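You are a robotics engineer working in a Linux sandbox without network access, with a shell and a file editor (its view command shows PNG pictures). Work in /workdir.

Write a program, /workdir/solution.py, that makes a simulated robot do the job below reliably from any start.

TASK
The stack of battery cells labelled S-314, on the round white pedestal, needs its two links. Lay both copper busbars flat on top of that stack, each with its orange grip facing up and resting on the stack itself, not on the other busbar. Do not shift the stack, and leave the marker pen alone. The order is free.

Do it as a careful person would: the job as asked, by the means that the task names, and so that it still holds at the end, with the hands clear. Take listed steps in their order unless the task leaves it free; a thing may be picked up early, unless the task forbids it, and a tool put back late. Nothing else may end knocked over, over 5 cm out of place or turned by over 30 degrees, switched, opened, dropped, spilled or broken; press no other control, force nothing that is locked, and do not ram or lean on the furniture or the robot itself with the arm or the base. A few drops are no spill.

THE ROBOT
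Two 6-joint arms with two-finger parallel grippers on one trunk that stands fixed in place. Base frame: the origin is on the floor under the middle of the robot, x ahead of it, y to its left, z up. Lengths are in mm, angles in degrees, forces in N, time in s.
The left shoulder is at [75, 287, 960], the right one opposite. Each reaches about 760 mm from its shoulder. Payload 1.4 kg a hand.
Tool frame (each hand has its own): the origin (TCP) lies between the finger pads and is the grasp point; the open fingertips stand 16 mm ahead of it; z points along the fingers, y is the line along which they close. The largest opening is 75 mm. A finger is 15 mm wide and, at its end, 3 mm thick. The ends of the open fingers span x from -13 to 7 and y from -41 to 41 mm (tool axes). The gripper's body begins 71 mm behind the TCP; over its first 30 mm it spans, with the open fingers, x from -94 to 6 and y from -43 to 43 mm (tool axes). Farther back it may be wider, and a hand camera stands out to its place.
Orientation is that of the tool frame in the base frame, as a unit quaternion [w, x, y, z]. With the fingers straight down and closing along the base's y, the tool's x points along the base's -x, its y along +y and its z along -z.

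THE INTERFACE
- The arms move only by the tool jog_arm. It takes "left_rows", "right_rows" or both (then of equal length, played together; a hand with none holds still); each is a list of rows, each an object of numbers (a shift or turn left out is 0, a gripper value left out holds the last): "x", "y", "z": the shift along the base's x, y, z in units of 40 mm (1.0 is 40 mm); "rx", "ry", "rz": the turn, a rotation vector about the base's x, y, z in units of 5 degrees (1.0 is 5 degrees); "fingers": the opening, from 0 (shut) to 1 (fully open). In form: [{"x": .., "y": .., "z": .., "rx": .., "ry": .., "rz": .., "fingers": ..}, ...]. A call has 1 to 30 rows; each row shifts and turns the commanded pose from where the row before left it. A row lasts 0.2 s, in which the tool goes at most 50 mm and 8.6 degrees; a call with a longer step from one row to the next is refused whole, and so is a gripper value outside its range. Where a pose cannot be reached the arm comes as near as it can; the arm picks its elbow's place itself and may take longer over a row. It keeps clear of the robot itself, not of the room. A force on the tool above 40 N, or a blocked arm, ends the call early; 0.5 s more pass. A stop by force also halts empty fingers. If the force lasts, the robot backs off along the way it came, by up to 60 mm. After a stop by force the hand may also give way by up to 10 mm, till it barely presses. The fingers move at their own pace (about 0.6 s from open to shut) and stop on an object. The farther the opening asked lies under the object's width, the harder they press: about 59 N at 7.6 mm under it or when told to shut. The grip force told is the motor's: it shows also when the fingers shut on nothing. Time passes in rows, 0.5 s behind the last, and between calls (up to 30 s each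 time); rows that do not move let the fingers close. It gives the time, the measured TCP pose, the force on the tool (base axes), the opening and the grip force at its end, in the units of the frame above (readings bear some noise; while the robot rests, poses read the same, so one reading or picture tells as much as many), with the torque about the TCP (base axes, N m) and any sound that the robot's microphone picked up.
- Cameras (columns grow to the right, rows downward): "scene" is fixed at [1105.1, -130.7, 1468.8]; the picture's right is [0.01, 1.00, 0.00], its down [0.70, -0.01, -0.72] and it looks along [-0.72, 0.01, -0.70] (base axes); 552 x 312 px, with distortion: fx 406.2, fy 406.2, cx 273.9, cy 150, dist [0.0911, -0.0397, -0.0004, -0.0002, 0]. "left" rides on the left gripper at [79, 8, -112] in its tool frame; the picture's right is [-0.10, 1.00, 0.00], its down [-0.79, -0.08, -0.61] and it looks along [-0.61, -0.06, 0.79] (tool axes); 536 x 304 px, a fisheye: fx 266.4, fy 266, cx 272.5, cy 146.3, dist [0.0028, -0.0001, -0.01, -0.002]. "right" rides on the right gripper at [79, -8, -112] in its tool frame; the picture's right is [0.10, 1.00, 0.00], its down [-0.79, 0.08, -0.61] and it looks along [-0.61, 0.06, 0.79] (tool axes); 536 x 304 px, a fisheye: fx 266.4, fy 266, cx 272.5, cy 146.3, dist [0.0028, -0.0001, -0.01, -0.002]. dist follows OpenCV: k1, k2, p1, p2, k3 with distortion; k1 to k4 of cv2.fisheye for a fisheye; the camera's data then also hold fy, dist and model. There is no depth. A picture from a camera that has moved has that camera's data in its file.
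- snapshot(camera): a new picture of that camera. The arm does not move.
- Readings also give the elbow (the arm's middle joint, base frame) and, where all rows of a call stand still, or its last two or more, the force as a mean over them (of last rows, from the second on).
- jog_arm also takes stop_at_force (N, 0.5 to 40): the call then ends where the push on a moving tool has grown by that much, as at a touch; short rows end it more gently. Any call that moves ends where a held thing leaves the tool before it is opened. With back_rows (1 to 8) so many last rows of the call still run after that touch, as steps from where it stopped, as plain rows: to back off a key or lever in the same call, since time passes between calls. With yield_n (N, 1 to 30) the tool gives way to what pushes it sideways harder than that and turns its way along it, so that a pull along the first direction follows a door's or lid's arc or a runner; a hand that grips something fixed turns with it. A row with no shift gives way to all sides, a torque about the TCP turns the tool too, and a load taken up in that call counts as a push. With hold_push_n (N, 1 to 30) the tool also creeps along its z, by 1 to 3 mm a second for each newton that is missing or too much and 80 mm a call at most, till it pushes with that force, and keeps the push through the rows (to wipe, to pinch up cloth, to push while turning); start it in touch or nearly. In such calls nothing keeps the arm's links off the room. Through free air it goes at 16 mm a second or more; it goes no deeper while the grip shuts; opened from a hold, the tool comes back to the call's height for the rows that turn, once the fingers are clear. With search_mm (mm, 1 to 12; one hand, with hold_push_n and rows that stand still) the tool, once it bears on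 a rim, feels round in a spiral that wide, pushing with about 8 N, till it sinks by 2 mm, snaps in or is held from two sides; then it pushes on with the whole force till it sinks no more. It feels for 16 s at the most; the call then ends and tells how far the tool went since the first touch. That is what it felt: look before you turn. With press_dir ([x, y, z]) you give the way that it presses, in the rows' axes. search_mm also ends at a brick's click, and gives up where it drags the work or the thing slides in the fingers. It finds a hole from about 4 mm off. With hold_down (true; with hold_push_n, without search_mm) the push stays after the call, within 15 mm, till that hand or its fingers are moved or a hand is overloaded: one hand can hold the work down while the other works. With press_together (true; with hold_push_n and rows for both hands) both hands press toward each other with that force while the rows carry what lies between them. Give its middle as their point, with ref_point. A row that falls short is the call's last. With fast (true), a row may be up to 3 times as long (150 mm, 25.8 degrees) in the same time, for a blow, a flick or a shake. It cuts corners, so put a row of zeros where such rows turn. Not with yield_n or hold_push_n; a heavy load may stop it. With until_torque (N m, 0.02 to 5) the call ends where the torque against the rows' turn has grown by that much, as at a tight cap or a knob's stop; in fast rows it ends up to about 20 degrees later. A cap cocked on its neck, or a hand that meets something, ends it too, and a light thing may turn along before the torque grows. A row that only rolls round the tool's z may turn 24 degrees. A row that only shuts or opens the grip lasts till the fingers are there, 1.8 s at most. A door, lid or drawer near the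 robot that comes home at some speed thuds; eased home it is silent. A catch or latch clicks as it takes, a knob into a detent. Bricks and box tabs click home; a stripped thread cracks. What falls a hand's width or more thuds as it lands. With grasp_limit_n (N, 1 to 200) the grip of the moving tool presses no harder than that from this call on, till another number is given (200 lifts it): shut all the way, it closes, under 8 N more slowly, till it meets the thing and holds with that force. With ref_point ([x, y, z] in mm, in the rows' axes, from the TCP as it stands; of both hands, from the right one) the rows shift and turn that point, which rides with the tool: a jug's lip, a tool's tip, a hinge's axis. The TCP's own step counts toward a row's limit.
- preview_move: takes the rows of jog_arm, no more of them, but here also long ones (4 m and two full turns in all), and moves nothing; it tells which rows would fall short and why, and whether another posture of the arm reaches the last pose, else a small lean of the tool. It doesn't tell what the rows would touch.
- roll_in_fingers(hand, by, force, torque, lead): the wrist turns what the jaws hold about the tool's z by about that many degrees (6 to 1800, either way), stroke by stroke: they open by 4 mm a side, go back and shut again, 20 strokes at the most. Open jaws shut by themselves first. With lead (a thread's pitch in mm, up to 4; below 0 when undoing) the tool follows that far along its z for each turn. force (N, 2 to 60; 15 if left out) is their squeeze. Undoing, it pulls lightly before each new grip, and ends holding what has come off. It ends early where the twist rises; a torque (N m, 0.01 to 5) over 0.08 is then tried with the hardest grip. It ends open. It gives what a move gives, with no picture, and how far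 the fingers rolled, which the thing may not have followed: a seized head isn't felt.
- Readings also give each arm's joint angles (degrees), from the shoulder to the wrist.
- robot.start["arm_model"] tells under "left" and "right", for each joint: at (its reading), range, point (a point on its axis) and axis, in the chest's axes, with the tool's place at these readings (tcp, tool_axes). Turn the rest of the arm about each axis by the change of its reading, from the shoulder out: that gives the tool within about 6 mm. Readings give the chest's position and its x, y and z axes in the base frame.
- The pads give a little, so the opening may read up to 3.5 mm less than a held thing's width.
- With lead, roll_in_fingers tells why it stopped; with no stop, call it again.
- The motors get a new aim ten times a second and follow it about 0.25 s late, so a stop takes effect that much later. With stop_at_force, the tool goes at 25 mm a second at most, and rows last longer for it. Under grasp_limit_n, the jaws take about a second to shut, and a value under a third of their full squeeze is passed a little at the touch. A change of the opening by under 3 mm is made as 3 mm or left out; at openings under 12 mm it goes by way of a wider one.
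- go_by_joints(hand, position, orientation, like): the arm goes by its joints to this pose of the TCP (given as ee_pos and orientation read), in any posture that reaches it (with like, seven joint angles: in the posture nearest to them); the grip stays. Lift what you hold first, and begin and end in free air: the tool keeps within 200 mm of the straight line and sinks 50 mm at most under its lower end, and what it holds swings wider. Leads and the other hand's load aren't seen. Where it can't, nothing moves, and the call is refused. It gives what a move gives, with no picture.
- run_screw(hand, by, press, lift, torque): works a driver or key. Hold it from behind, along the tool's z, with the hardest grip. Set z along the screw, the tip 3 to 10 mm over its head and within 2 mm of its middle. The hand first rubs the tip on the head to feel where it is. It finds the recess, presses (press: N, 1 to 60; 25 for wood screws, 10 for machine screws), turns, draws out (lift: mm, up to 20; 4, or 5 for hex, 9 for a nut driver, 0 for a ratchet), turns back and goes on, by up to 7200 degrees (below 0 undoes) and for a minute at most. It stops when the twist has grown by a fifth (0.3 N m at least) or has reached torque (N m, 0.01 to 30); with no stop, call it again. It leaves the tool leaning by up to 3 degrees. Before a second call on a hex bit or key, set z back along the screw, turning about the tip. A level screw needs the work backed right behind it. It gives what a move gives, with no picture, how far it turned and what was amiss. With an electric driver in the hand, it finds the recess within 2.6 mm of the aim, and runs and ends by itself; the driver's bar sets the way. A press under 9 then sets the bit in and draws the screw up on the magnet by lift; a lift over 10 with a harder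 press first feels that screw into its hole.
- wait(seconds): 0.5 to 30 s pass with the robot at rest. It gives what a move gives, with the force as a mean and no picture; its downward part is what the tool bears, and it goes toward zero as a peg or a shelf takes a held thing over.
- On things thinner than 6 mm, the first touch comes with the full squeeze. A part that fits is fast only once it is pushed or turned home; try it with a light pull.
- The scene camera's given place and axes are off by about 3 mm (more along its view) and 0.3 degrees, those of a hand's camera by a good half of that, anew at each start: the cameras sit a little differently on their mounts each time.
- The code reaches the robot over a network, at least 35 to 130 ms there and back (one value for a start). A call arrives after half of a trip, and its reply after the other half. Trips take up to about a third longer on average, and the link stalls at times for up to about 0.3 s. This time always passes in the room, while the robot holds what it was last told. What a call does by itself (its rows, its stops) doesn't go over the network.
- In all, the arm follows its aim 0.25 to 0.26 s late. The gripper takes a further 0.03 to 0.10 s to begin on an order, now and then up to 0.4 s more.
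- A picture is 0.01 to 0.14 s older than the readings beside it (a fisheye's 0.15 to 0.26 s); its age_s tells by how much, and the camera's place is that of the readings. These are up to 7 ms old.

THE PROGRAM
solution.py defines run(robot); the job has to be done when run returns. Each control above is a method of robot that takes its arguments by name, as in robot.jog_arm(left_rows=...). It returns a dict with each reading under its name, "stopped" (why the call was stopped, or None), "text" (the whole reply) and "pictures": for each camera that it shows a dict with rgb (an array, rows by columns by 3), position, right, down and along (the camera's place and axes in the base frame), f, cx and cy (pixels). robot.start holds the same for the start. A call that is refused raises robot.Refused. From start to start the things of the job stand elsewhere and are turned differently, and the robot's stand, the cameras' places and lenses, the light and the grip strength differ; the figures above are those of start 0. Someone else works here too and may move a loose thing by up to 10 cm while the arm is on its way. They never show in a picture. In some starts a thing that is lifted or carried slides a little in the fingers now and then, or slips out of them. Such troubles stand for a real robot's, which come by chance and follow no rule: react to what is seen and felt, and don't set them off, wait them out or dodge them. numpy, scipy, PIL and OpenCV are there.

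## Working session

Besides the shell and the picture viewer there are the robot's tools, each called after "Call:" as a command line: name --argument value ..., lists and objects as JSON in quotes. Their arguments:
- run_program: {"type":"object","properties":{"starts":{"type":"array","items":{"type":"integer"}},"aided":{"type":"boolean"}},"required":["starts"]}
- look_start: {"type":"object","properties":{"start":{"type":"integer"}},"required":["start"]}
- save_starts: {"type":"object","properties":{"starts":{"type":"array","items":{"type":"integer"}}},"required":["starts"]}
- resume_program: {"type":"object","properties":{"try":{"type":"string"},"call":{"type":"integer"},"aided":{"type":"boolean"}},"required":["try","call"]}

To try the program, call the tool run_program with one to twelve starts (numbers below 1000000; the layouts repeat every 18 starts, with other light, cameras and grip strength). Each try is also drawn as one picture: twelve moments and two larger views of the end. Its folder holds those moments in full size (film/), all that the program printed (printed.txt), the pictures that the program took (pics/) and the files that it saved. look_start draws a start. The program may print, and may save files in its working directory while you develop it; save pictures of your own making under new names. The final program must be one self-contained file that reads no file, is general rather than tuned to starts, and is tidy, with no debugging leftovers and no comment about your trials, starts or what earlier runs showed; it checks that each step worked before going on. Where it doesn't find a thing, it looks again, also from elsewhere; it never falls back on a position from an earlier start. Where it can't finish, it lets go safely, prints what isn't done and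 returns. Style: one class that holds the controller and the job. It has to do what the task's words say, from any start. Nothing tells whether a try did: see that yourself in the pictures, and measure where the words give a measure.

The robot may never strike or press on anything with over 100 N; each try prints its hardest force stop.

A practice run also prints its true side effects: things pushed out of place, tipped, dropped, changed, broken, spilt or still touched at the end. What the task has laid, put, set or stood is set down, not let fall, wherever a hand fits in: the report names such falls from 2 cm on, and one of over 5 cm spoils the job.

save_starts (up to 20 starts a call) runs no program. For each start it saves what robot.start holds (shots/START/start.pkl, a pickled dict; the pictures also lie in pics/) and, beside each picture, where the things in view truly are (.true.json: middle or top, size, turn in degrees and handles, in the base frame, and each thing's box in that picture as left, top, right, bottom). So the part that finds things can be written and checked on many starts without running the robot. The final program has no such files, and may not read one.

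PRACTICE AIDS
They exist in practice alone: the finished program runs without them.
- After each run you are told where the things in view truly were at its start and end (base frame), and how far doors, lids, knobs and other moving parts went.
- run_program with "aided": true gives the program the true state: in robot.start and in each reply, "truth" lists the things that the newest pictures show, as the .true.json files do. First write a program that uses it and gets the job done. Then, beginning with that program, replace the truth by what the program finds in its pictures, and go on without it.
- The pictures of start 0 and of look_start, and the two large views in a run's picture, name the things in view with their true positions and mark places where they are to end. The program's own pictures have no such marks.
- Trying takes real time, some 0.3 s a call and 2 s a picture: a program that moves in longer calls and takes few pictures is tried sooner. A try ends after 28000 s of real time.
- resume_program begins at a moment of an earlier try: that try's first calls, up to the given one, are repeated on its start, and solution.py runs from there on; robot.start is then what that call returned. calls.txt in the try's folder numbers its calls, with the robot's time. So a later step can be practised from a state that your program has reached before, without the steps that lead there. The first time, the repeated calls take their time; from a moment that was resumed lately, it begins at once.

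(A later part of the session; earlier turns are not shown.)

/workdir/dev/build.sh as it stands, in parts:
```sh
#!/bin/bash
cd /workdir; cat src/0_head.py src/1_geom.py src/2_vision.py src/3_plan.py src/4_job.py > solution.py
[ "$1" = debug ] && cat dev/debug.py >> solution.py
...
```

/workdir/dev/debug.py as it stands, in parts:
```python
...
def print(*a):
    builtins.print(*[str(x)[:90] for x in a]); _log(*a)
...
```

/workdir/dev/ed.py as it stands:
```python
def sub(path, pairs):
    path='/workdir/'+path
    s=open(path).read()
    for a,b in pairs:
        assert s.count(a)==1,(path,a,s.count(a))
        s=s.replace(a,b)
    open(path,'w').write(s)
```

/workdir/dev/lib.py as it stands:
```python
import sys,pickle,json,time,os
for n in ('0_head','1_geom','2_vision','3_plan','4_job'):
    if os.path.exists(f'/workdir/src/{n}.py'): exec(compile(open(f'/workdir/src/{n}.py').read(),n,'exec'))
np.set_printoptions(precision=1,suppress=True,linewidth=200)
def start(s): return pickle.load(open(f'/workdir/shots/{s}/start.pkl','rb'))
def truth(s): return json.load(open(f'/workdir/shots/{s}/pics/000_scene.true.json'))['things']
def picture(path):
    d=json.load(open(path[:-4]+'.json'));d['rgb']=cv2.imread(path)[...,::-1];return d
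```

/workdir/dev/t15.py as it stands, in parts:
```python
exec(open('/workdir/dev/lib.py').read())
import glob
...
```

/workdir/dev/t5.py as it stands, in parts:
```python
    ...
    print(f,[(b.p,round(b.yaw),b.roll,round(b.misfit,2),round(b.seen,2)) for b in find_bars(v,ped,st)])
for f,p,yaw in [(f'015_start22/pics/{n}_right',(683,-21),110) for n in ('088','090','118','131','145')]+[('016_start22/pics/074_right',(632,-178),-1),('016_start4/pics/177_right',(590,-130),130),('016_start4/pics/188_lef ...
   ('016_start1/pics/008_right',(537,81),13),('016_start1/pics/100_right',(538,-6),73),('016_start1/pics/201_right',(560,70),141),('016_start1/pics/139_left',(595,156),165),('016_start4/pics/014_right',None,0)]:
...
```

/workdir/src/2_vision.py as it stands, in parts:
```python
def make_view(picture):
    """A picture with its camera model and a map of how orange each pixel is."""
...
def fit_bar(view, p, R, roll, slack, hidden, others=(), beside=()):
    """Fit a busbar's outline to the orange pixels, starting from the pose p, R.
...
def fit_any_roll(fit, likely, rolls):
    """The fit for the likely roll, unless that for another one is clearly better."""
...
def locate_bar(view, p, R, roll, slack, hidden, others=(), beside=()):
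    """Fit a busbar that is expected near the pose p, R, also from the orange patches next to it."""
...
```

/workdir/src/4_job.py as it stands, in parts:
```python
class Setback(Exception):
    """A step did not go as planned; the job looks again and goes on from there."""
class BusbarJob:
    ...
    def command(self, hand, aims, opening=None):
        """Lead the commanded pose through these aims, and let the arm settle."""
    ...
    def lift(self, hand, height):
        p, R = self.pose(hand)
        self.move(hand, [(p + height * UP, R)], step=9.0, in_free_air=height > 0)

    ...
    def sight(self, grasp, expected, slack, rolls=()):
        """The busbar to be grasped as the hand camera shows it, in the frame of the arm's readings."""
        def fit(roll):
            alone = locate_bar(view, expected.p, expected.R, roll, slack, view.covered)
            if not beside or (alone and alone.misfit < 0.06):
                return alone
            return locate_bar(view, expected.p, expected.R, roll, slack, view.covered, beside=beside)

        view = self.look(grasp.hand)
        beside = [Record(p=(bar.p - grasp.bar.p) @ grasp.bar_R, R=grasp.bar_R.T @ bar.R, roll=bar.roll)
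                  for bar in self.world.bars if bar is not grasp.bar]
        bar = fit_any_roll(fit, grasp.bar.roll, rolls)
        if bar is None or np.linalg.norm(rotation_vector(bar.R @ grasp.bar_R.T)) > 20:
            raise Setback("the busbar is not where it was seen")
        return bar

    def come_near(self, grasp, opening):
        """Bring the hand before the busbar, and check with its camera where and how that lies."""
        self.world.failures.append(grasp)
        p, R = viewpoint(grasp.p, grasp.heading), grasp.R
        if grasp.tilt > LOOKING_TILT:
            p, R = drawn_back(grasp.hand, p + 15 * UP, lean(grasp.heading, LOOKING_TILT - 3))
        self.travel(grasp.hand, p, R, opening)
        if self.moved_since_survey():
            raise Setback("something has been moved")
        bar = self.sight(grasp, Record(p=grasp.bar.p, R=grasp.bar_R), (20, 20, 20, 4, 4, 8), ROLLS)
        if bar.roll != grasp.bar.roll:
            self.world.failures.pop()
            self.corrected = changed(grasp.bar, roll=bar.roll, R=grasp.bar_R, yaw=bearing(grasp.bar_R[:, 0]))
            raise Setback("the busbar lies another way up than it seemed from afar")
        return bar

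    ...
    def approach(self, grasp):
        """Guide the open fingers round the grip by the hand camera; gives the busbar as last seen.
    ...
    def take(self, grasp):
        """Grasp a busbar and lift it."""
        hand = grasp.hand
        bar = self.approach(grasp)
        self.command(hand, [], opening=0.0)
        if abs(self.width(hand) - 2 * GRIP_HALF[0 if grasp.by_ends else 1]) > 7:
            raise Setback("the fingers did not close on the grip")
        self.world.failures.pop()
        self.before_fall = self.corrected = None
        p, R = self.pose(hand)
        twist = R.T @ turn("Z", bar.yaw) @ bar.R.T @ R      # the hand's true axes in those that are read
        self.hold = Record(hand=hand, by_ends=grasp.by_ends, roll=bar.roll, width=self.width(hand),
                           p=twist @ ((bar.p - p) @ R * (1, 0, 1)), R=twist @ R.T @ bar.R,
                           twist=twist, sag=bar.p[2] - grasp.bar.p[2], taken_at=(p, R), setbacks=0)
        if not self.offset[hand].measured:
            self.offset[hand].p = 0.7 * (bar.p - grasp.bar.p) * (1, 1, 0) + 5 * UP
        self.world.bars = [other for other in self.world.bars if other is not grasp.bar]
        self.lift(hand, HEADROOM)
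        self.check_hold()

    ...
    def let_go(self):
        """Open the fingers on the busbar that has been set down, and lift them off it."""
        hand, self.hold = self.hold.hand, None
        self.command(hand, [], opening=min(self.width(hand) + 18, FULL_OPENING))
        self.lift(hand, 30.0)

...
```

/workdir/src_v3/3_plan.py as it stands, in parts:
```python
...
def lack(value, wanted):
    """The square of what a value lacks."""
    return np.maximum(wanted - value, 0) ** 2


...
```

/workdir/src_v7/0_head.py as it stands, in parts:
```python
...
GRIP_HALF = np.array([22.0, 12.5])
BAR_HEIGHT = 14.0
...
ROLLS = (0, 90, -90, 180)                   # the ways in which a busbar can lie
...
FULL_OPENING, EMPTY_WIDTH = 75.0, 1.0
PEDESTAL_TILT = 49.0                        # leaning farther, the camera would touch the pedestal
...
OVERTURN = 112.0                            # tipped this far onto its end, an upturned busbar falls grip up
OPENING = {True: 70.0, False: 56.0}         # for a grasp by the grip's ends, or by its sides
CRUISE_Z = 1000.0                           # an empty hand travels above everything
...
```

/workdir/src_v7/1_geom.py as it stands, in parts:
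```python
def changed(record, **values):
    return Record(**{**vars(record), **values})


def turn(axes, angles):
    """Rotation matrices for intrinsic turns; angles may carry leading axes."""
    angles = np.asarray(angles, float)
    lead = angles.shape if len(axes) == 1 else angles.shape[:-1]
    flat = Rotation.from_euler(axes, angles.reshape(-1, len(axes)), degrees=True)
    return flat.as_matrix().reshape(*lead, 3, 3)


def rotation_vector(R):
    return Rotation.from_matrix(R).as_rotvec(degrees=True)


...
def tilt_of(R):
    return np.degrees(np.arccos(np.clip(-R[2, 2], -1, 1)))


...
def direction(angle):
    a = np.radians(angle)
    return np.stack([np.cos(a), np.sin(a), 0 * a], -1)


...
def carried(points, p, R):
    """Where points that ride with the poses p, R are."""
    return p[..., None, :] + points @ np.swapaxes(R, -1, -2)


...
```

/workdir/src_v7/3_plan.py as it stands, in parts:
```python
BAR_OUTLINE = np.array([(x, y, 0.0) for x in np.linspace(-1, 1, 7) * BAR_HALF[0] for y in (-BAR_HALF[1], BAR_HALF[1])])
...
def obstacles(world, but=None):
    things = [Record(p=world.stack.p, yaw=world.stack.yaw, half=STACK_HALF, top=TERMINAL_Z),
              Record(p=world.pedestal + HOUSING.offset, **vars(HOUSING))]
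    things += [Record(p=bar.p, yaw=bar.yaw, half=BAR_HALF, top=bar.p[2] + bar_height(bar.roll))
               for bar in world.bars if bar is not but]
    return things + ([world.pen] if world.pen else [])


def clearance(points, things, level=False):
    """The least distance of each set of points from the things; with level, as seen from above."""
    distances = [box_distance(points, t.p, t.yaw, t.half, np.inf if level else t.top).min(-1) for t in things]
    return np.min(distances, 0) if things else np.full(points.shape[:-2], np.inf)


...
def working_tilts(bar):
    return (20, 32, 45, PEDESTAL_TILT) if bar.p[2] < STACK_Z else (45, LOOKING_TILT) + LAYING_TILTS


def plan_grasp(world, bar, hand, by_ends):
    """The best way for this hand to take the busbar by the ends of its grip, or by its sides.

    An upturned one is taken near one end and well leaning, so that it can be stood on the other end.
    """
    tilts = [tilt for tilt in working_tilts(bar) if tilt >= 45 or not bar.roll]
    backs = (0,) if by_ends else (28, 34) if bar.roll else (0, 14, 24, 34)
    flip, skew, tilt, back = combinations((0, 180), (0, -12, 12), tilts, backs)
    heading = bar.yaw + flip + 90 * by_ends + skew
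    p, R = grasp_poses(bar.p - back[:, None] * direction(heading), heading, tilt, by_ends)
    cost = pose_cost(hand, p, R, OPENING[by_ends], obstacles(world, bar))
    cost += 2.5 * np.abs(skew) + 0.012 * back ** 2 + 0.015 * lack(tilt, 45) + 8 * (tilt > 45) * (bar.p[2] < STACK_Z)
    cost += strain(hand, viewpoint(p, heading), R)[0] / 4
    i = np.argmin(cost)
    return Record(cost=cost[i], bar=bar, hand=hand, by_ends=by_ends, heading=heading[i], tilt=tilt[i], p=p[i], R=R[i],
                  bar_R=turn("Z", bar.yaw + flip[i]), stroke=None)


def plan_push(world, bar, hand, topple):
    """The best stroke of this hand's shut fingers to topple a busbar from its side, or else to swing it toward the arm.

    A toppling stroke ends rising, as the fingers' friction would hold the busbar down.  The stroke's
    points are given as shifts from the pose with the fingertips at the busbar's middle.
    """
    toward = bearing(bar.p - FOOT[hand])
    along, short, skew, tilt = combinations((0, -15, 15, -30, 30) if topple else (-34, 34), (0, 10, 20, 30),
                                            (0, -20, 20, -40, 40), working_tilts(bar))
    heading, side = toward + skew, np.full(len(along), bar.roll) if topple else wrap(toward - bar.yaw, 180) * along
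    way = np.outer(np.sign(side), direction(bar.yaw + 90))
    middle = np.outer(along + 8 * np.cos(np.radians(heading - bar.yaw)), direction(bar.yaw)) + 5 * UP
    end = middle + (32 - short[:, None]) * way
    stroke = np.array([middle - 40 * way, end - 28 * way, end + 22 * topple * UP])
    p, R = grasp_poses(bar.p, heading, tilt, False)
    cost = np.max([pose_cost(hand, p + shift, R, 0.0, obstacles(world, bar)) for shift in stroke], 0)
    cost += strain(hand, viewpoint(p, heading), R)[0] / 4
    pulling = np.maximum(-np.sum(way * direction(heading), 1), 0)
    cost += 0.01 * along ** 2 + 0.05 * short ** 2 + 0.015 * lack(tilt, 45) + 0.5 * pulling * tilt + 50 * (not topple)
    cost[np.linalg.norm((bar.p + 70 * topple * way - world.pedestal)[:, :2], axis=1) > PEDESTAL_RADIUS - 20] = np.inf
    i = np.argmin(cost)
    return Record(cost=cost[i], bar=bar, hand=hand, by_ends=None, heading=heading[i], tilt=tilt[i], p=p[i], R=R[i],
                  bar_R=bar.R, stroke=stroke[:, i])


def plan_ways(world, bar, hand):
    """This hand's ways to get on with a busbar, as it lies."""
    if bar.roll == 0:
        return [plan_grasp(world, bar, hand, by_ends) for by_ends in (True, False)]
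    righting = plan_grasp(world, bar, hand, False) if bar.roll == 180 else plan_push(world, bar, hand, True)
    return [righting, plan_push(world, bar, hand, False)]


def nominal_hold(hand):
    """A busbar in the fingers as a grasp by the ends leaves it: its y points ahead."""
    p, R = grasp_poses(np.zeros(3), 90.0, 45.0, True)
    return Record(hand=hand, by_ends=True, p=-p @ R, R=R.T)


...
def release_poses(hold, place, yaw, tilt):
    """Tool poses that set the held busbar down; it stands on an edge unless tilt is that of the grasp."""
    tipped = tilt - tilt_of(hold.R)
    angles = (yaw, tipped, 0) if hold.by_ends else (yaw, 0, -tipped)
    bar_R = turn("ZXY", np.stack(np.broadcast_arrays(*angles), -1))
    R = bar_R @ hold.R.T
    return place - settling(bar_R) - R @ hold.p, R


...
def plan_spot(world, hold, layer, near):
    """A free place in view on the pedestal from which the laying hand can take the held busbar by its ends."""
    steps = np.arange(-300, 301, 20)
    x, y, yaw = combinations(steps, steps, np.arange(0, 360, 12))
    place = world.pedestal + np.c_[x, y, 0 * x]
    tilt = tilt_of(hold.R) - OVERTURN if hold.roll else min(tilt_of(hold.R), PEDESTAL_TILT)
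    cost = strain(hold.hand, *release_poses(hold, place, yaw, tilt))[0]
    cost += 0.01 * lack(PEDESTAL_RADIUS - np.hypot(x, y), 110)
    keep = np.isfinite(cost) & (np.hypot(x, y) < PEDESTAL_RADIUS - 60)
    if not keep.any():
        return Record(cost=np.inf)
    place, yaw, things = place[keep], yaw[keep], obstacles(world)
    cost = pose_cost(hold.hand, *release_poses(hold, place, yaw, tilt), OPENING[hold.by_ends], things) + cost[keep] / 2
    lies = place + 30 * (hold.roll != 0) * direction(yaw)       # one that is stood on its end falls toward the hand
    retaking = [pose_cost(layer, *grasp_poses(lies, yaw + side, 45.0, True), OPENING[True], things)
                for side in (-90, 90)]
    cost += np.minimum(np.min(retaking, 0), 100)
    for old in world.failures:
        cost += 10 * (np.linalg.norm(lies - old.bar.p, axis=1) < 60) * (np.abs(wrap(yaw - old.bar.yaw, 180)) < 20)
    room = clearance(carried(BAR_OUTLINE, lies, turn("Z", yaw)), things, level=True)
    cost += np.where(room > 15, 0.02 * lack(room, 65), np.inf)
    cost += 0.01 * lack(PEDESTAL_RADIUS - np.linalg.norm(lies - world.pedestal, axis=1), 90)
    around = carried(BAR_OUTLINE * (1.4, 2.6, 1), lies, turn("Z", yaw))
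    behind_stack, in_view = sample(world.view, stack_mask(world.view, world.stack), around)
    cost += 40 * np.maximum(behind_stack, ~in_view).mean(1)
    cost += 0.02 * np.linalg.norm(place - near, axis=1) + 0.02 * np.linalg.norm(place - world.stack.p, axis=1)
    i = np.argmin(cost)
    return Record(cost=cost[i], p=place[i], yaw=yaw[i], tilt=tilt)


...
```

View /workdir/m0.png

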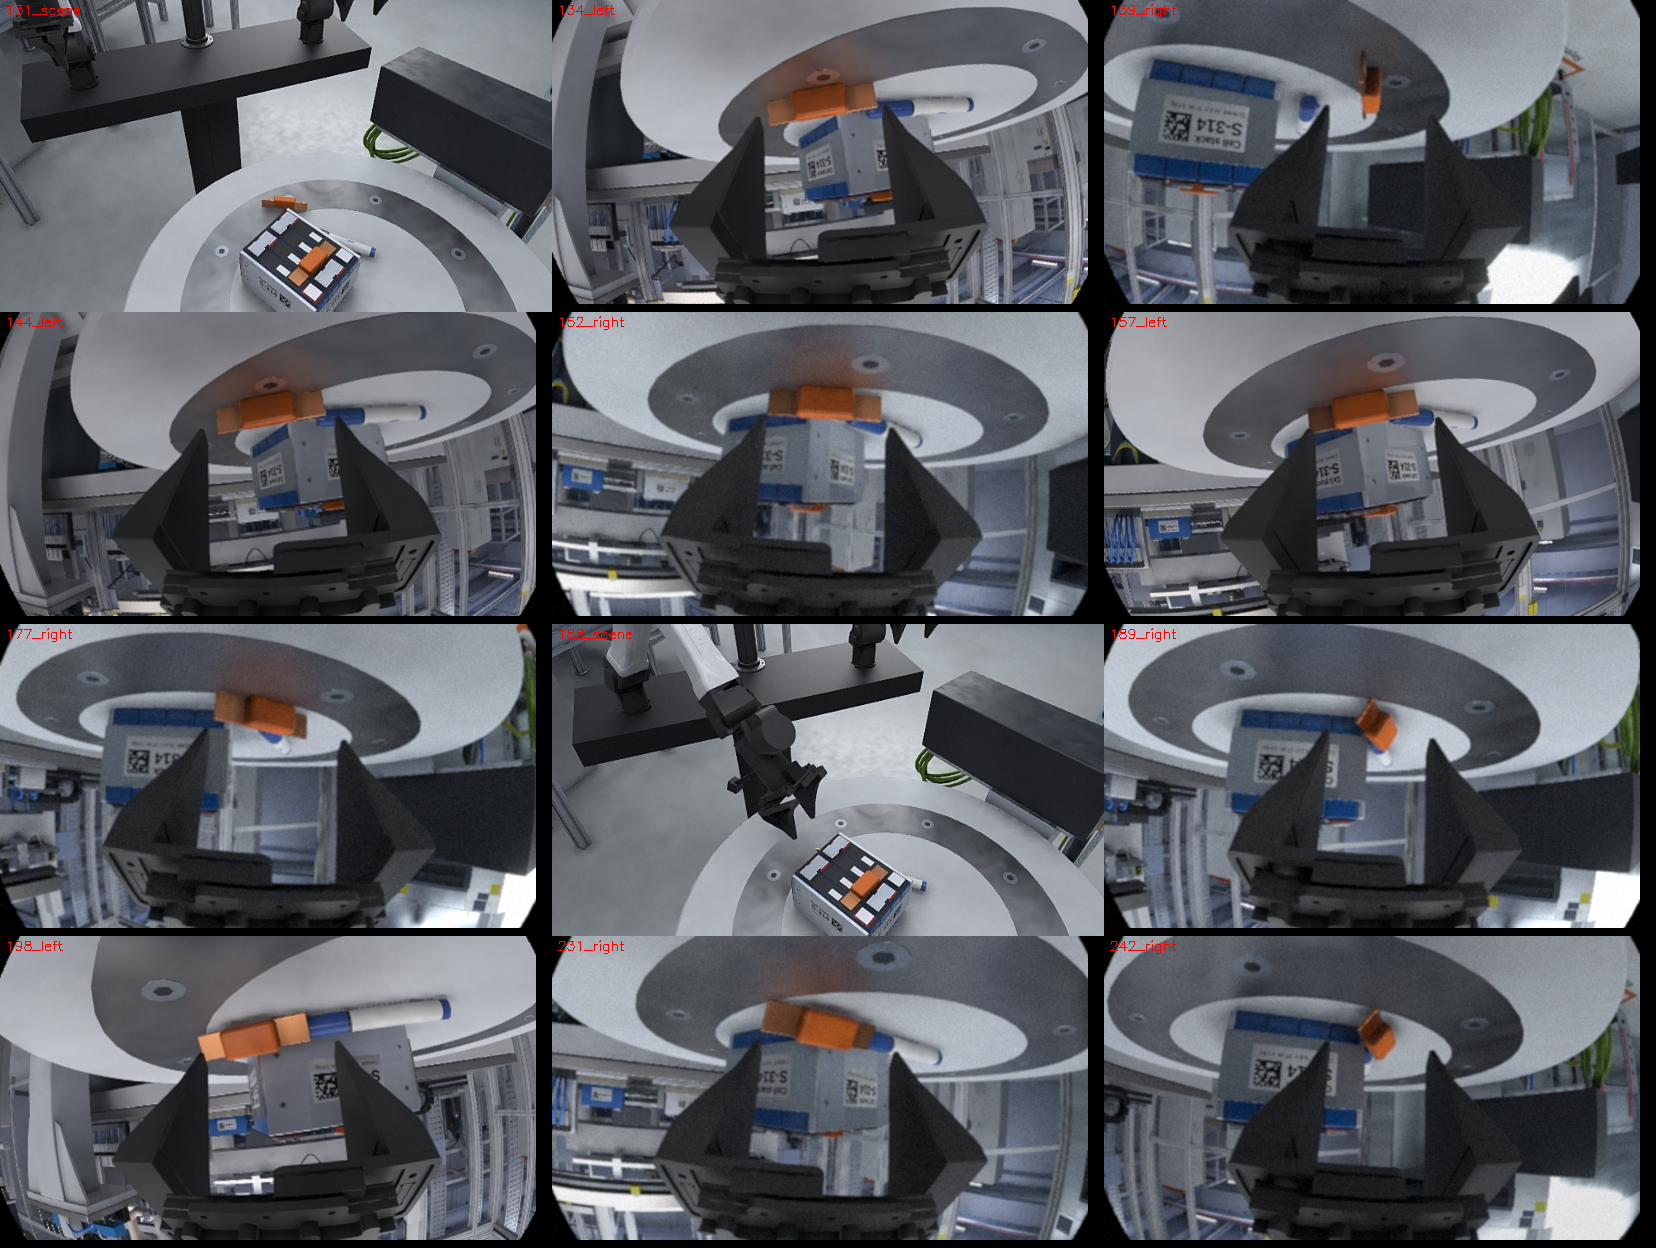

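```bash
cd /workdir && cat > dev/t16.py <<'E'
exec(open('/workdir/dev/lib.py').read())
d='/workdir/runs/046_start5064/pics/'
ims=[]
for n,p,y in (('134_left',(520.3,22.2,770),61),('144_left',(520.3,22.2,770),61),('152_right',(552,11,770),87),('157_left',(552,11,770),87),('177_right',(552,11,770),87),('139_right',(520.3,22.2,770),61)):
    v=make_view(picture(d+n+'.png')); v.covered=v.grey<0.3*v.level
    p=np.array(p,float);R=turn('Z',y)
    for roll in ROLLS:
        b=locate_bar(v,p,R,roll,(20,20,20,4,4,8),v.covered); f=fit_bar(v,p,R,roll,(20,20,20,4,4,8),v.covered)
        print(n,roll,b and (b.p-p,rotation_vector(b.R@R.T),round(b.misfit,2)),'|',f and (f.p-p,rotation_vector(f.R@R.T),round(f.misfit,2)))
    o=np.clip(v.orange/np.percentile(v.orange[v.orange>0.6],70),0,1)
    ims.append(cv2.resize(np.hstack([v.rgb[30:150,170:370,::-1],np.repeat((o*255).astype(np.uint8)[30:150,170:370,None],3,2)]),None,fx=2,fy=2))
cv2.imwrite('/workdir/m1.png',np.vstack([np.hstack(ims[i:i+2]) for i in (0,2,4)]))
E
python3 dev/t16.py
```

```text
134_left 0 (array([ -0.2, -11.8,  19.8]), array([-13.6, -21.5,   1.1]), np.float32(0.35)) | (array([-58. ,  33.8,  44.2]), array([-15.1,  -1.5, -61.3]), np.float32(0.34))
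134_left 90 (array([  0.5, -12.9,  11.5]), array([ 2.8,  7.2, 15.8]), np.float32(0.27)) | (array([-33.9,  12.3,  21.7]), array([ -4.1,  12.9, -45.8]), np.float32(0.27))
134_left -90 (array([ -1.3, -12.5,  11.1]), array([-1.9,  6.3,  0.8]), np.float32(0.27)) | (array([ -1.8, -11.9,  11.5]), array([-0.6,  9.1, -0.5]), np.float32(0.27))
134_left 180 (array([-11.3,  -5. ,  21.3]), array([ -6.7, -25.5,  23.6]), np.float32(0.33)) | (array([-21.1,   4.1,  23.6]), array([-25.7, -11.7, -36.3]), np.float32(0.36))
144_left 0 (array([ 0.6, -9.2, 20.6]), array([-10.2, -24.7,   5.8]), np.float32(0.33)) | (array([ 0.6, -9.2, 20.6]), array([-10.2, -24.7,   5.8]), np.float32(0.33))
144_left 90 (array([-4.3, -6.5, 13.2]), array([ 3.9,  7.7, 20.5]), np.float32(0.25)) | (array([-4.7, -6.3, 13.3]), array([ 3.9,  7.7, 20.8]), np.float32(0.25))
144_left -90 (array([  0.1, -10.6,  10.8]), array([-2.3,  5.8,  2.4]), np.float32(0.24)) | (array([  0.2, -10.6,  10.8]), array([-2.3,  5.8,  2.3]), np.float32(0.24))
144_left 180 (array([-10.5,  -1.5,  21.5]), array([ -6.5, -25.1,  23.6]), np.float32(0.31)) | (array([ 0.2, -8.3, 17.5]), array([ -8.8, -24.3,  15.9]), np.float32(0.31))
152_right 0 (array([ 7.7,  2.3, 10.6]), array([ -4.1, -23.9,   5. ]), np.float32(0.31)) | (array([ 7.2,  2.2, 10.7]), array([ -4.8, -24.7,   6.1]), np.float32(0.31))
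152_right 90 (array([4.2, 2.4, 3.3]), array([ 3.9,  6.3, 22.7]), np.float32(0.22)) | (array([3.2, 2.4, 3.6]), array([ 4.2,  6.5, 23.5]), np.float32(0.22))
152_right -90 (array([8.6, 2.5, 1.3]), array([-0.8, -7.1,  0.4]), np.float32(0.19)) | (array([8.5, 2.5, 1.3]), array([-0.8, -7.1,  0.4]), np.float32(0.19))
152_right 180 (array([10.1,  2.6,  7.5]), array([ -1.1, -25.7,   1.6]), np.float32(0.24)) | (array([10. ,  2.6,  7.5]), array([ -1.1, -25.7,   1.6]), np.float32(0.24))
157_left 0 (array([  5.6, -16.5,  17.1]), array([ -4.7, -23.3,  13.4]), np.float32(0.3)) | (array([  5.6, -16.5,  17.1]), array([ -4.7, -23.3,  13.4]), np.float32(0.3))
157_left 90 (array([  4.8, -16.4,   8.7]), array([-2.2,  7.2, 15.9]), np.float32(0.21)) | (array([  4.7, -16.4,   8.7]), array([-2.2,  7.2, 16. ]), np.float32(0.21))
157_left -90 (array([  9.2, -17.3,   6.8]), array([-5.4, -7.6,  1.4]), np.float32(0.18)) | (array([  9.2, -17.3,   6.8]), array([-5.4, -7.6,  1.4]), np.float32(0.18))
157_left 180 (array([  7.7, -15.9,  13.8]), array([ -2.1, -24.2,  10.6]), np.float32(0.23)) | (array([  7.3, -15.8,  14. ]), array([ -1.8, -24.1,  11.7]), np.float32(0.23))
177_right 0 (array([-17.8, -11.9,  18.9]), array([ -2.1,  -5.1, -20.6]), np.float32(0.25)) | (array([-17.8, -11.9,  18.9]), array([ -2.1,  -5.1, -20.6]), np.float32(0.25))
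177_right 90 (array([11.2,  4.3,  2. ]), array([0.6, 8. , 0.3]), np.float32(0.19)) | (array([11.2,  4.3,  2. ]), array([0.6, 8. , 0.3]), np.float32(0.19))
177_right -90 (array([10.7,  7.5,  1.3]), array([ 0.4, -2.2,  1.8]), np.float32(0.13)) | (array([10.7,  7.5,  1.3]), array([ 0.4, -2.2,  1.9]), np.float32(0.13))
177_right 180 (array([ 3.5, -1.3, 10.2]), array([  0.5, -19. ,  -3.2]), np.float32(0.23)) | (array([ 3.2, -1.5, 10.2]), array([  0.6, -18.9,  -3.3]), np.float32(0.23))
139_right 0 None | (array([ 46.1,  77.2, -11.8]), array([11.4, -6. ,  3.8]), np.float32(0.19))
139_right 90 (array([ 5.1, -1.5,  5.5]), array([-3.3, -0.5,  4.8]), np.float32(0.11)) | (array([ 5.5, -3. ,  5.9]), array([-4.7, -3.2,  3.4]), np.float32(0.1))
139_right -90 (array([6.5, 2.1, 4.3]), array([-2.9, -1.4,  3.1]), np.float32(0.02)) | (array([6.6, 2.2, 4.3]), array([-2.9, -1.4,  3.1]), np.float32(0.03))
139_right 180 None | (array([ 43. ,  71.3, -19.8]), array([10.8, -4.6,  3.3]), np.float32(0.18))
```

```bash
cd /workdir && for d in runs/0{2,3,4}*_*; do f=$d/log.txt; [ -f $f ] && grep -q " push " $f && { echo "$d $(tail -1 $f | cut -c1-40)"; grep -E -B2 " push " $f | grep -v '^--' | cut -c1-170; }; done 2>/dev/null | tail -90; cat dev/stage_flip.py
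```

```text
130 sight d[12.2  1.7 -3.2] E[1.5 2.8 0.4] miss[-68.4   6.1  36. ] r180 m0.05 str454 [797 -136 868 y-63 t0] [683 -21 777 y110 t180]
137 push [-49.1  18.6   7.  -34.   23.9   7.  -11.4  32.    7. ] [797 -136 868 y-63 t0] [695 -18 777 y81 t180]
runs/025_start22 Not done: 1 of the two busbars not seen 
96 choose_grasp right ends=None cost 15 head -8 tilt 45 layer right [637 -180 782 y-178 t90] [799 -139 868 y118 t0]
102 sight d[ 5.5 -3.2 -4.8] E[-0.5 -1.3 -1.4] miss[-58.    0.5  48.4] r-90 m0.03 str391 [637 -180 782 y-178 t90] [799 -139 868 y118 t0]
111 push [ -2.1  39.9   5.   -0.2   4.    5.    1.  -20.   27. ] [634 -210 777 y178 t0] [799 -139 868 y118 t0]
runs/026_start4 Not done: 1 of the two busbars not seen 
221 choose_grasp right ends=None cost 29 head -22 tilt 45 layer right [802 -136 868 y124 t0] [596 -128 782 y129 t90]
227 sight d[ 16.7   1.8 -10.2] E[ 3.1 -2.7 -4.1] miss[-65.5 -11.6  55.7] r90 m0.11 str409 [802 -136 868 y124 t0] [596 -128 782 y129 t90]
238 push [ 30.6  25.8   5.    3.1   2.6   5.  -15.3 -12.9  27. ] [802 -136 868 y124 t0] [587 -136 782 y138 t90]
244 choose_grasp left ends=None cost 25 head -40 tilt 49 layer right [802 -136 868 y124 t0] [587 -136 782 y138 t90]
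252 sight d[-1.   2.7 -2.2] E[-1.1  1.3 -0.4] miss[-50.5  -5.1  41.8] r90 m0.03 str458 [802 -136 868 y124 t0] [587 -136 782 y138 t90]
261 push [  3.1  49.9   5.  -20.2  22.5   5.  -35.8   4.2  27. ] [802 -136 868 y124 t0] [582 -142 782 y155 t90]
269 choose_grasp right ends=None cost 19 head -23 tilt 45 layer right [802 -136 868 y124 t0] [582 -142 782 y155 t90]
275 sight d[ 9.2  5.5 -7.3] E[ 2.4  0.7 -1.3] miss[-60.6 -11.5  49.1] r90 m0.06 str389 [802 -136 868 y124 t0] [582 -142 782 y155 t90]
285 push [ 16.5  36.5   5.    1.6   3.6   5.   -8.2 -18.2  27. ] [802 -136 868 y124 t0] [573 -167 777 y167 t0]
runs/027_start4 Not done: 1 of the two busbars not seen 
221 choose_grasp right ends=None cost 29 head -22 tilt 45 layer right [802 -136 868 y124 t0] [596 -128 782 y129 t90]
228 sight d[16.1  2.4 -9.8] E[ 3.3 -2.8 -4. ] miss[-65.2 -12.   54.6] r90 m0.10 str407 [802 -136 868 y124 t0] [596 -128 782 y129 t90]
239 push [ 35.2  20.4   5.    1.5  -8.    5.  -19.9 -26.1  27. ] [802 -136 868 y124 t0] [578 -143 782 y140 t90]
244 choose_grasp right ends=None cost 25 head -23 tilt 45 layer right [802 -136 868 y124 t0] [578 -143 782 y140 t90]
250 sight d[ 4.5  5.9 -5.7] E[ 1.9  0.4 -1.4] miss[-55.8  -9.9  46.5] r90 m0.06 str386 [802 -136 868 y124 t0] [578 -143 782 y140 t90]
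261 push [ 31.3  26.1   5.    3.4  -8.    5.  -14.3 -29.6  27. ] [802 -136 868 y124 t0] [557 -183 777 y163 t0]
runs/033_start151 Both busbars lie on the stack.
324 choose_grasp right ends=None cost 14 head 33 tilt 45 layer left [700 -50 871 y-108 t4] [563 22 782 y146 t90]
330 sight d[ 5.3 -0.7 -9.6] E[ 0.1 -1.3  2.9] miss[-52.1   8.1  53.5] r-90 m0.22 str381 [700 -50 871 y-108 t4] [563 22 782 y146 t90]
340 push [-19.7 -35.    5.    4.9   1.5   5.   20.5  24.8  27. ] [700 -50 871 y-108 t4] [576 61 777 y180 t0]
runs/033_start153 Not done: 2 of the two busbars not seen 
222 choose_grasp left ends=None cost 40 head -28 tilt 49 layer right 
229 sight d[11.1 -8.1  4.2] E[ 1.5 -5.2 -6.9] miss[-59.4  -3.6  45.8] r-90 m0.13 str427 
238 push [-40.   -3.4   5.   -6.   -3.7   5.   22.   -3.9  27. ] [677 -10 782 y74 t90] [578 18 777 y169 t180]
322 choose_grasp left ends=None cost 76 head -28 tilt 45 layer right [677 -10 782 y74 t90] [578 18 777 y169 t180]
329 sight d[13.2 -7.7  9.1] E[ 2.5 -9.3  7.4] miss[-57.9  10.3  45. ] r180 m0.14 str374 [677 -10 782 y74 t90] [578 18 777 y169 t180]
340 push [ 51.3  26.7   5.   39.  -15.5   5.   31.2 -42.4   5. ] [677 -10 782 y74 t90] [568 -6 777 y126 t180]
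runs/034_start151 Both busbars lie on the stack.
115 choose_grasp left ends=None cost 14 head -21 tilt 45 layer left [703 -54 871 y-113 t4] [590 98 782 y-153 t90]
121 sight d[ 23.1 -13.    6.7] E[ 1.5 -2.9  8.9] miss[-70.9  17.4  41.9] r-90 m0.08 str355 [703 -54 871 y-113 t4] [590 98 782 y-153 t90]
131 push [-12.5  38.4   5.    6.7  -1.2   5.   18.8 -26.5  27. ] [703 -54 871 y-113 t4] [597 49 777 y169 t0]
runs/034_start153 Both busbars lie on the stack.
199 choose_grasp right ends=None cost 39 head 24 tilt 49 layer right [723 -90 868 y148 t0] [601 -59 782 y-96 t90]
205 sight d[-18.3 -14.9   1.1] E[ -4.2   2.  -10.9] miss[-28.6  -5.   39.9] r90 m0.24 str370 [723 -90 868 y148 t0] [601 -59 782 y-96 t90]
216 push [ 41.6  15.1   5.   -2.2  19.3   5.  -30.1  21.9  27. ] [723 -90 868 y148 t0] [560 -55 782 y-94 t90]
222 choose_grasp right ends=None cost 27 head 66 tilt 45 layer right [723 -90 868 y148 t0] [560 -55 782 y-94 t90]
228 sight d[ 4.1 -2.8 -4.3] E[-2.8  2.1  1. ] miss[-51.    2.4  44.3] r90 m0.06 str408 [723 -90 868 y148 t0] [560 -55 782 y-94 t90]
238 push [ 40.4   4.9   5.   -3.5   7.8   5.  -31.4   9.6  27. ] [723 -90 868 y148 t0] [528 -51 777 y-99 t0]
runs/046_start5003 Both busbars lie on the stack.
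57 choose_grasp right ends=None cost 14 head 45 tilt 45 layer right [583 76 777 y-32 t0] [439 80 782 y-180 t90]
65 sight d[17.4 23.7 -3.1] E[-2.  -4.4 -4.1] miss[-73.1  -8.9  54.3] r90 m0.12 str329 [583 76 777 y-32 t0] [439 80 782 y-180 t90]
76 push [  6.  -40.    5.    5.7   4.    5.    5.4  32.   27. ] [583 76 777 y-32 t0] [439 104 782 y-145 t90]
145 choose_grasp right ends=None cost 16 head 35 tilt 49 layer right [568 52 782 y-40 t90] [439 104 782 y-145 t90]
152 sight d[ 9.2 11.7  1.7] E[-4.6  4.6 -2.1] miss[-65.7  -5.6  35.5] r-90 m0.19 str392 [568 52 782 y-40 t90] [439 104 782 y-145 t90]
163 push [-35.6 -22.3   5.   -7.3  11.4   5.   10.7  32.8  27. ] [594 68 782 y-92 t90] [439 104 782 y-145 t90]
171 choose_grasp left ends=None cost 18 head -44 tilt 45 layer right [594 68 782 y-92 t90] [439 104 782 y-145 t90]
178 sight d[ 14.5 -14.4  -1.9] E[-0.2 -2.9 -6.4] miss[-66.1  -9.   50.8] r-90 m0.08 str388 [594 68 782 y-92 t90] [439 104 782 y-145 t90]
186 push [-39.7  11.    5.    4.3   9.5   5.   32.3   8.6  27. ] [649 68 777 y-83 t0] [439 104 782 y-145 t90]
220 choose_grasp left ends=None cost 18 head -2 tilt 45 layer right [625 74 782 y177 t90] [439 104 782 y-145 t90]
227 sight d[-1.1 -3.5  7.2] E[1.7 0.2 0.3] miss[-48.    4.4  38.9] r90 m0.13 str414 [625 74 782 y177 t90] [439 104 782 y-145 t90]
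237 push [  6.3 -40.3   5.    8.2   3.7   5.    9.4  31.6  27. ] [628 100 777 y173 t0] [439 104 782 y-145 t90]
328 choose_grasp right ends=None cost 76 head 47 tilt 45 layer right [648 -92 868 y94 t0] [439 104 782 y-145 t90]
335 sight d[13.9 21.9 -1.4] E[ 1.2 -2.9  2.1] miss[-71.9   2.8  51.6] r90 m0.02 str346 [648 -92 868 y94 t0] [439 104 782 y-145 t90]
347 push [57.  -9.9  5.  32.4 26.7  5.  16.8 49.9  5. ] [648 -92 868 y94 t0] [439 107 782 y-132 t90]
354 choose_grasp right ends=None cost 76 head 47 tilt 45 layer right [648 -92 868 y94 t0] [439 107 782 y-132 t90]
361 sight d[ 7.1 13.7  2.6] E[ 0.6 -0.1  3.1] miss[-63.2   0.2  41.3] r90 m0.02 str347 [648 -92 868 y94 t0] [439 107 782 y-132 t90]
373 push [57.9  2.8  5.  26.1 33.2  5.   5.8 52.5  5. ] [648 -92 868 y94 t0] [424 118 777 y-121 t0]
runs/046_start5049 Both busbars lie on the stack.
193 choose_grasp left ends=None cost 39 head -28 tilt 49 layer right [716 -88 868 y148 t0] [627 -3 782 y-72 t90]
200 sight d[ 21.5 -12.7   0.7] E[ 2.6 -5.9 -6. ] miss[-69.3  -5.6  50.8] r90 m0.08 str417 [716 -88 868 y148 t0] [627 -3 782 y-72 t90]
211 push [ 35.2  21.1   5.   -6.6   7.6   5.  -33.3  -1.1  27. ] [716 -88 868 y148 t0] [606 -11 782 y-63 t90]
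218 choose_grasp left ends=None cost 25 head -50 tilt 49 layer right [716 -88 868 y148 t0] [606 -11 782 y-63 t90]
225 sight d[ 11.5 -11.6   2.1] E[ 2.2  0.2 -0.5] miss[-67.   -0.2  40. ] r90 m0.03 str417 [716 -88 868 y148 t0] [606 -11 782 y-63 t90]
235 push [ 32.4  24.6   5.   -6.8   4.6   5.  -31.8  -8.1  27. ] [716 -88 868 y148 t0] [580 -31 777 y-42 t0]
runs/046_start5064 Both busbars lie on the stack.
195 choose_grasp left ends=None cost 14 head -31 tilt 45 layer right [526 20 782 y62 t90] [715 -16 868 y114 t0]
201 sight d[  0.1 -10.6  10.8] E[-5.   3.8  2.6] miss[-57.2   7.3  33.8] r-90 m0.24 str331 [526 20 782 y62 t90] [715 -16 868 y114 t0]
210 push [-35.   19.4   5.    3.4  -2.2   5.   27.8 -15.9  27. ] [556 7 782 y86 t90] [715 -16 868 y114 t0]
298 choose_grasp right ends=None cost 19 head 32 tilt 49 layer right [556 7 782 y86 t90] [715 -16 868 y114 t0]
305 sight d[10.6  7.2  1.4] E[-0.9 -2.   2. ] miss[-62.2   3.3  44. ] r-90 m0.13 str356 [556 7 782 y86 t90] [715 -16 868 y114 t0]
316 push [-39.7   6.9   5.    4.3   4.4   5.   32.2   2.9  27. ] [587 0 784 y51 t61] [715 -16 868 y114 t0]
353 choose_grasp left ends=None cost 44 head -49 tilt 49 layer right [587 0 784 y51 t61] [715 -16 868 y114 t0]
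359 sight d[-15.  -11.4  14.8] E[-7.  17.3 -1.9] miss[-56.4  16.4  13.4] r-90 m0.15 str402 [587 0 784 y51 t61] [715 -16 868 y114 t0]
369 push [-50.6   2.8   5.  -24.9 -19.5   5.   -3.8 -37.9  27. ] [587 0 784 y51 t61] [715 -16 868 y114 t0]
384 choose_grasp left ends=None cost 64 head -49 tilt 49 layer right [587 0 784 y51 t61] [715 -16 868 y114 t0]
390 sight d[-15.3 -12.3  14.7] E[-7.  18.2 -1.6] miss[-58.1  14.4  14.6] r-90 m0.15 str402 [587 0 784 y51 t61] [715 -16 868 y114 t0]
400 push [-50.6   2.8   5.  -24.9 -19.5   5.   -3.8 -37.9  27. ] [587 0 784 y51 t61] [715 -16 868 y114 t0]
415 choose_grasp left ends=None cost 84 head -49 tilt 49 layer right [587 0 784 y51 t61] [715 -16 868 y114 t0]
421 sight d[-14.  -11.4  14.2] E[-6.9 17.5 -1.3] miss[-57.6  13.2  13.2] r-90 m0.15 str401 [587 0 784 y51 t61] [715 -16 868 y114 t0]
431 push [-50.6   2.8   5.  -24.9 -19.5   5.   -3.8 -37.9  27. ] [587 0 784 y51 t61] [715 -16 868 y114 t0]
446 choose_grasp right ends=None cost 92 head -10 tilt 49 layer right [587 0 784 y51 t61] [715 -16 868 y114 t0]
452 sight d[-5.6  4.7  4. ] E[ 9.7 15.9  5.5] miss[-52.2   6.   20.9] r-90 m0.17 str450 [587 0 784 y51 t61] [715 -16 868 y114 t0]
460 push [-47.2   6.7   5.  -29.1  -9.1   5.   -8.  -27.4  27. ] [586 0 784 y59 t50] [715 -16 868 y114 t0]

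def run(robot):
    global locate_bar
    job = BusbarJob(robot); job.survey(); w = job.world
    job.choose_grasp()
    gs = []
    for b in w.bars:
        b.roll = 180
        gs += [plan_grasp(w, b, h, False) for h in HANDS]
        b.roll = 0
    job.take(min(gs, key=lambda g: g.cost))
    real = locate_bar
    locate_bar = lambda v, p, R, roll, *a: real(v, p, R, 0, *a)
    job.hold.roll = 180
    job.set_aside()
    locate_bar = real
    job.rest()
    _log('STAGED', _truth(job))
    job.work()
```

```bash
cd /workdir && cp -r src src_v8 && python3 - <<'E'
exec(open('dev/ed.py').read())
sub('src/0_head.py',[('''OPENING = {True''','''TOPPLE = 30.0                               # rolled back this far, so does one that stands on its side
OPENING = {True''')])
sub('src/3_plan.py',[
('''    An upturned one is taken near one end and well leaning, so that it can be stood on the other end.
    """
    tilts = [tilt for tilt in working_tilts(bar) if tilt >= 45 or not bar.roll]
    backs = (0,) if by_ends else (28, 34) if bar.roll else (0, 14, 24, 34)
''','''    An upturned one is taken near one end and well leaning, so that it can be stood on the other end.
    """
    tilts = [tilt for tilt in working_tilts(bar) if tilt >= 45 or bar.roll != 180]
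    backs = (0,) if by_ends else {0: (0, 14, 24, 34), 180: (28, 34)}.get(bar.roll, (0, 12))
'''),
('''bar_R=turn("Z", bar.yaw + flip[i]), stroke=None)''','''bar_R=turn("Z", bar.yaw + flip[i]), roll=-bar.roll if flip[i] and bar.roll % 180 else bar.roll,
                  stroke=None)'''),
('''    cost += 0.01 * along ** 2 + 0.05 * short ** 2 + 0.015 * lack(tilt, 45) + 0.5 * pulling * tilt + 50 * (not topple)
''','''    cost += 0.01 * along ** 2 + 0.05 * short ** 2 + 0.015 * lack(tilt, 45) + 0.5 * pulling * tilt + 70 - 35 * topple
    lands = carried(BAR_OUTLINE, bar.p + (20 + 30 * topple - short[:, None]) * way, bar.R)
    cost += 0.4 * lack(clearance(lands, obstacles(world, bar)), 0)
'''),
('''bar_R=bar.R, stroke=stroke[:, i])''','''bar_R=bar.R, roll=bar.roll, stroke=stroke[:, i])'''),
('''    righting = plan_grasp(world, bar, hand, False) if bar.roll == 180 else plan_push(world, bar, hand, True)
    return [righting, plan_push(world, bar, hand, False)]
''','''    ways = [plan_grasp(world, bar, hand, by_ends=False), plan_push(world, bar, hand, topple=False)]
    return ways if bar.roll == 180 else ways + [plan_push(world, bar, hand, topple=True)]
'''),
('''Record(hand=hand, by_ends=True, p=-p @ R, R=R.T)''','''Record(hand=hand, by_ends=True, roll=0, p=-p @ R, R=R.T)'''),
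('''else (yaw, 0, -tipped)''','''else (yaw, -TOPPLE * np.sin(np.radians(hold.roll)), -tipped)'''),
('''    """A free place in view on the pedestal from which the laying hand can take the held busbar by its ends."""
''','''    """A free place in view on the pedestal from which the laying hand can take the held busbar by its ends.

    One that is not grip up is tipped, so that it falls over: toward the hand from its end, or else sideways.
    """
'''),
('''    tilt = tilt_of(hold.R) - OVERTURN if hold.roll else min(tilt_of(hold.R), PEDESTAL_TILT)
''','''    if hold.roll == 180:
        tilt, fall = tilt_of(hold.R) - OVERTURN, 30 * direction(yaw)
    else:
        tilt = min(tilt_of(hold.R), PEDESTAL_TILT - 9 * bool(hold.roll))
        fall = 20 * abs(np.sign(hold.roll)) * direction(yaw + hold.roll)
'''),
('''    place, yaw, things = place[keep], yaw[keep], obstacles(world)
''','''    place, lies, yaw, things = place[keep], (place + fall)[keep], yaw[keep], obstacles(world)
'''),
('''    lies = place + 30 * (hold.roll != 0) * direction(yaw)       # one that is stood on its end falls toward the hand
''',''),
])
sub('src/4_job.py',[
('''            alone = locate_bar(view, expected.p, expected.R, roll, slack, view.covered)
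            if not beside or (alone and alone.misfit < 0.06):
                return alone
            return locate_bar(view, expected.p, expected.R, roll, slack, view.covered, beside=beside)
''','''            bar = locate_bar(view, expected.p, expected.R, roll, slack, view.covered)
            if beside and not (bar and bar.misfit < 0.06):
                bar = locate_bar(view, expected.p, expected.R, roll, slack, view.covered, beside=beside)
            twist = np.linalg.norm(rotation_vector(bar.R @ grasp.bar_R.T)) if bar else np.inf
            return changed(bar, misfit=bar.misfit + (twist / 80) ** 2) if twist < 20 else None
'''),
('''        bar = fit_any_roll(fit, grasp.bar.roll, rolls)
        if bar is None or np.linalg.norm(rotation_vector(bar.R @ grasp.bar_R.T)) > 20:
            raise Setback("the busbar is not where it was seen")
        return bar
''','''        found = fit_any_roll(fit, grasp.roll, rolls)
        if found is None:
            raise Setback("the busbar is not where it was seen")
        return found
'''),
('''        if bar.roll != grasp.bar.roll:''','''        if bar.roll != grasp.roll:'''),
('''        bar = self.approach(grasp)
        self.command(hand, [], opening=0.0)
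        if abs(self.width(hand) - 2 * GRIP_HALF[0 if grasp.by_ends else 1]) > 7:
''','''        bar, width = self.approach(grasp), 2 * GRIP_HALF[0 if grasp.by_ends else 1]
        if bar.roll % 180:
            width = BAR_HEIGHT
            self.lift(hand, 8.0)        # leaves room for the lower finger to open, once the hand is rolled
        self.command(hand, [], opening=0.0)
        if abs(self.width(hand) - width) > 7:
'''),
('''        hand, self.hold = self.hold.hand, None
        self.command(hand, [], opening=min(self.width(hand) + 18, FULL_OPENING))
''','''        hand, least, self.hold = self.hold.hand, OPENING[False] if self.hold.roll else 0.0, None
        self.command(hand, [], opening=np.clip(self.width(hand) + 18, least, FULL_OPENING))
'''),
])
E
dev/build.sh debug; for d in 046_start5003 046_start5049 046_start5064 034_start151 034_start153; do echo $d; grep -E "survey.*t90" runs/$d/log.txt | cut -c1-5 | tr '\n' ' '; echo; done; grep snapshot runs/046_start5003/calls.txt | tr '\n' ';' | cut -c1-1800; echo; grep snapshot runs/046_start5049/calls.txt | tr '\n' ';'; echo;  grep snapshot runs/046_start5064/calls.txt | sed -n 28,40p| tr '\n' ';'
```

```text
1453 solution.py
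046_start5003
57 su 83 su 111 s 145 s 171 s 192 s 220 s 244 s 282 s 328 s 354 s 
046_start5049
193 s 218 s 
046_start5064
168 s 181 s 195 s 217 s 233 s 250 s 266 s 282 s 298 s 
034_start151
115 s 
034_start153
115 s 150 s 199 s 222 s 
3 6.2 s snapshot;5 13.3 s snapshot;6 13.5 s snapshot;8 17.0 s snapshot;12 21.1 s snapshot;17 31.6 s snapshot;19 38.2 s snapshot;20 38.5 s snapshot;22 42.2 s snapshot;27 47.3 s snapshot;32 57.5 s snapshot;34 65.5 s snapshot;35 66.9 s snapshot;40 83.3 s snapshot;42 89.8 s snapshot;43 90.1 s snapshot;45 92.3 s snapshot;51 97.8 s snapshot;54 101.1 s snapshot;58 110.7 s snapshot;60 117.6 s snapshot;61 118.0 s snapshot;63 120.3 s snapshot;68 125.3 s snapshot;70 127.2 s snapshot;75 132.0 s snapshot;78 136.0 s snapshot;82 145.4 s snapshot;84 152.6 s snapshot;85 153.2 s snapshot;90 170.8 s snapshot;92 177.6 s snapshot;93 177.8 s snapshot;97 192.4 s snapshot;99 199.8 s snapshot;100 199.9 s snapshot;102 201.9 s snapshot;107 206.8 s snapshot;110 210.3 s snapshot;114 220.3 s snapshot;116 227.3 s snapshot;117 227.5 s snapshot;121 243.7 s snapshot;123 250.9 s snapshot;124 251.1 s snapshot;126 253.0 s snapshot;131 257.5 s snapshot;134 260.8 s snapshot;136 266.1 s snapshot;137 266.4 s snapshot;147 282.4 s snapshot;149 288.7 s snapshot;150 289.2 s snapshot;152 291.3 s snapshot;156 295.2 s snapshot;159 298.5 s snapshot;161 304.2 s snapshot;162 304.6 s snapshot;169 311.4 s snapshot;177 319.6 s snapshot;181 328.3 s snapshot;183 335.2 s snapshot;184 335.6 s snapshot;190 354.5 s snapshot;192 361.4 s snapshot;193 361.8 s snapshot;199 380.6 s snapshot;201 385.5 s snapshot;202 385.7 s snapshot;204 387.8 s snapshot;211 394.8 s snapshot;213 396.5 s snapshot;220 403.3 s snapshot;223 406.8 s snapshot;225 410.3 s snapshot;226 410.5 s snapshot;236 425.5 s snapshot;238 432.8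 s snapshot;239 433.0 s snapshot;241 435.2 s snapshot;245 439.1 s snapshot;248 442.4 s snapshot;250 448.1 s snapshot;251 448.4 s snapshot;260 456.8 s snapshot;269 465.7 s snapshot;273 474.0 s snapshot;

3 6.1 s snapshot;4 6.7 s snapshot;6 10.5 s snapshot;9 21.8 s snapshot;10 22.1 s snapshot;12 24.4 s snapshot;17 29.2 s snapshot;20 32.3 s snapshot;22 35.5 s snapshot;23 35.8 s snapshot;32 50.4 s snapshot;34 57.4 s snapshot;35 57.7 s snapshot;37 61.2 s snapshot;42 66.4 s snapshot;45 70.1 s snapshot;47 77.2 s snapshot;48 77.5 s snapshot;58 86.9 s snapshot;67 96.1 s snapshot;71 105.9 s snapshot;73 111.5 s snapshot;74 111.8 s snapshot;76 114.0 s snapshot;81 119.0 s snapshot;86 129.5 s snapshot;88 135.1 s snapshot;89 135.4 s snapshot;91 137.4 s snapshot;97 143.3 s snapshot;100 147.0 s snapshot;102 150.6 s snapshot;103 150.8 s snapshot;112 166.0 s snapshot;114 173.0 s snapshot;115 173.3 s snapshot;117 175.5 s snapshot;121 179.7 s snapshot;124 183.1 s snapshot;128 192.8 s snapshot;130 199.8 s snapshot;131 200.2 s snapshot;136 218.0 s snapshot;138 224.9 s snapshot;139 225.4 s snapshot;143 241.8 s snapshot;145 248.2 s snapshot;146 248.5 s snapshot;148 250.7 s snapshot;153 255.7 s snapshot;156 259.1 s snapshot;158 264.2 s snapshot;159 264.5 s snapshot;167 272.4 s snapshot;171 281.8 s snapshot;
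92 141.6 s snapshot;94 147.5 s snapshot;95 147.8 s snapshot;97 150.0 s snapshot;102 155.1 s snapshot;105 158.3 s snapshot;109 167.9 s snapshot;111 174.2 s snapshot;112 174.4 s snapshot;114 181.4 s snapshot;116 187.8 s snapshot;117 188.1 s snapshot;119 194.9 s snapshot;
```

Call:
resume_program --try "046_start5003" --call 82 --aided true

```text
start 5003: the program ran to its end; ended at 344 s after 154 calls; force stops 0; side effects: none; picture: runs/047_start5003/film.png
truly, at the start (base frame, mm): copper busbar middle [583.0, 76.0, 777.0], turned -32.0 degrees; cell stack middle [631.0, -97.0, 818.0], turned -180.0 degrees; copper busbar middle [433.0, 75.0, 777.0], turned 176.0 degrees; marker pen middle [660.0, 189.0, 779.0], turned -135.0 degrees
truly, at the end (base frame, mm): copper busbar middle [610.0, -97.0, 868.0], turned -84.0 degrees; cell stack middle [631.0, -97.0, 818.0], turned -180.0 degrees; copper busbar middle [654.0, -93.0, 868.0], turned -88.0 degrees
Both busbars lie on the stack.
```

Call:
resume_program --try "046_start5064" --call 126 --aided true

```text
start 5064: the program ran to its end; ended at 582 s after 274 calls; force stops 0; side effects: none; picture: runs/048_start5064/film.png
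truly, at the start (base frame, mm): copper busbar middle [472.0, -37.0, 777.0], turned -2.0 degrees; cell stack middle [692.0, -27.0, 818.0], turned 27.0 degrees; copper busbar middle [537.0, 59.0, 777.0], turned 85.0 degrees
truly, at the end (base frame, mm): copper busbar middle [676.0, -37.0, 868.0], turned -64.0 degrees; cell stack middle [692.0, -27.0, 818.0], turned 27.0 degrees; copper busbar middle [715.0, -16.0, 868.0], turned 114.0 degrees
Setback: the busbar lies another way up than it seemed from afar.
Both busbars lie on the stack.
```

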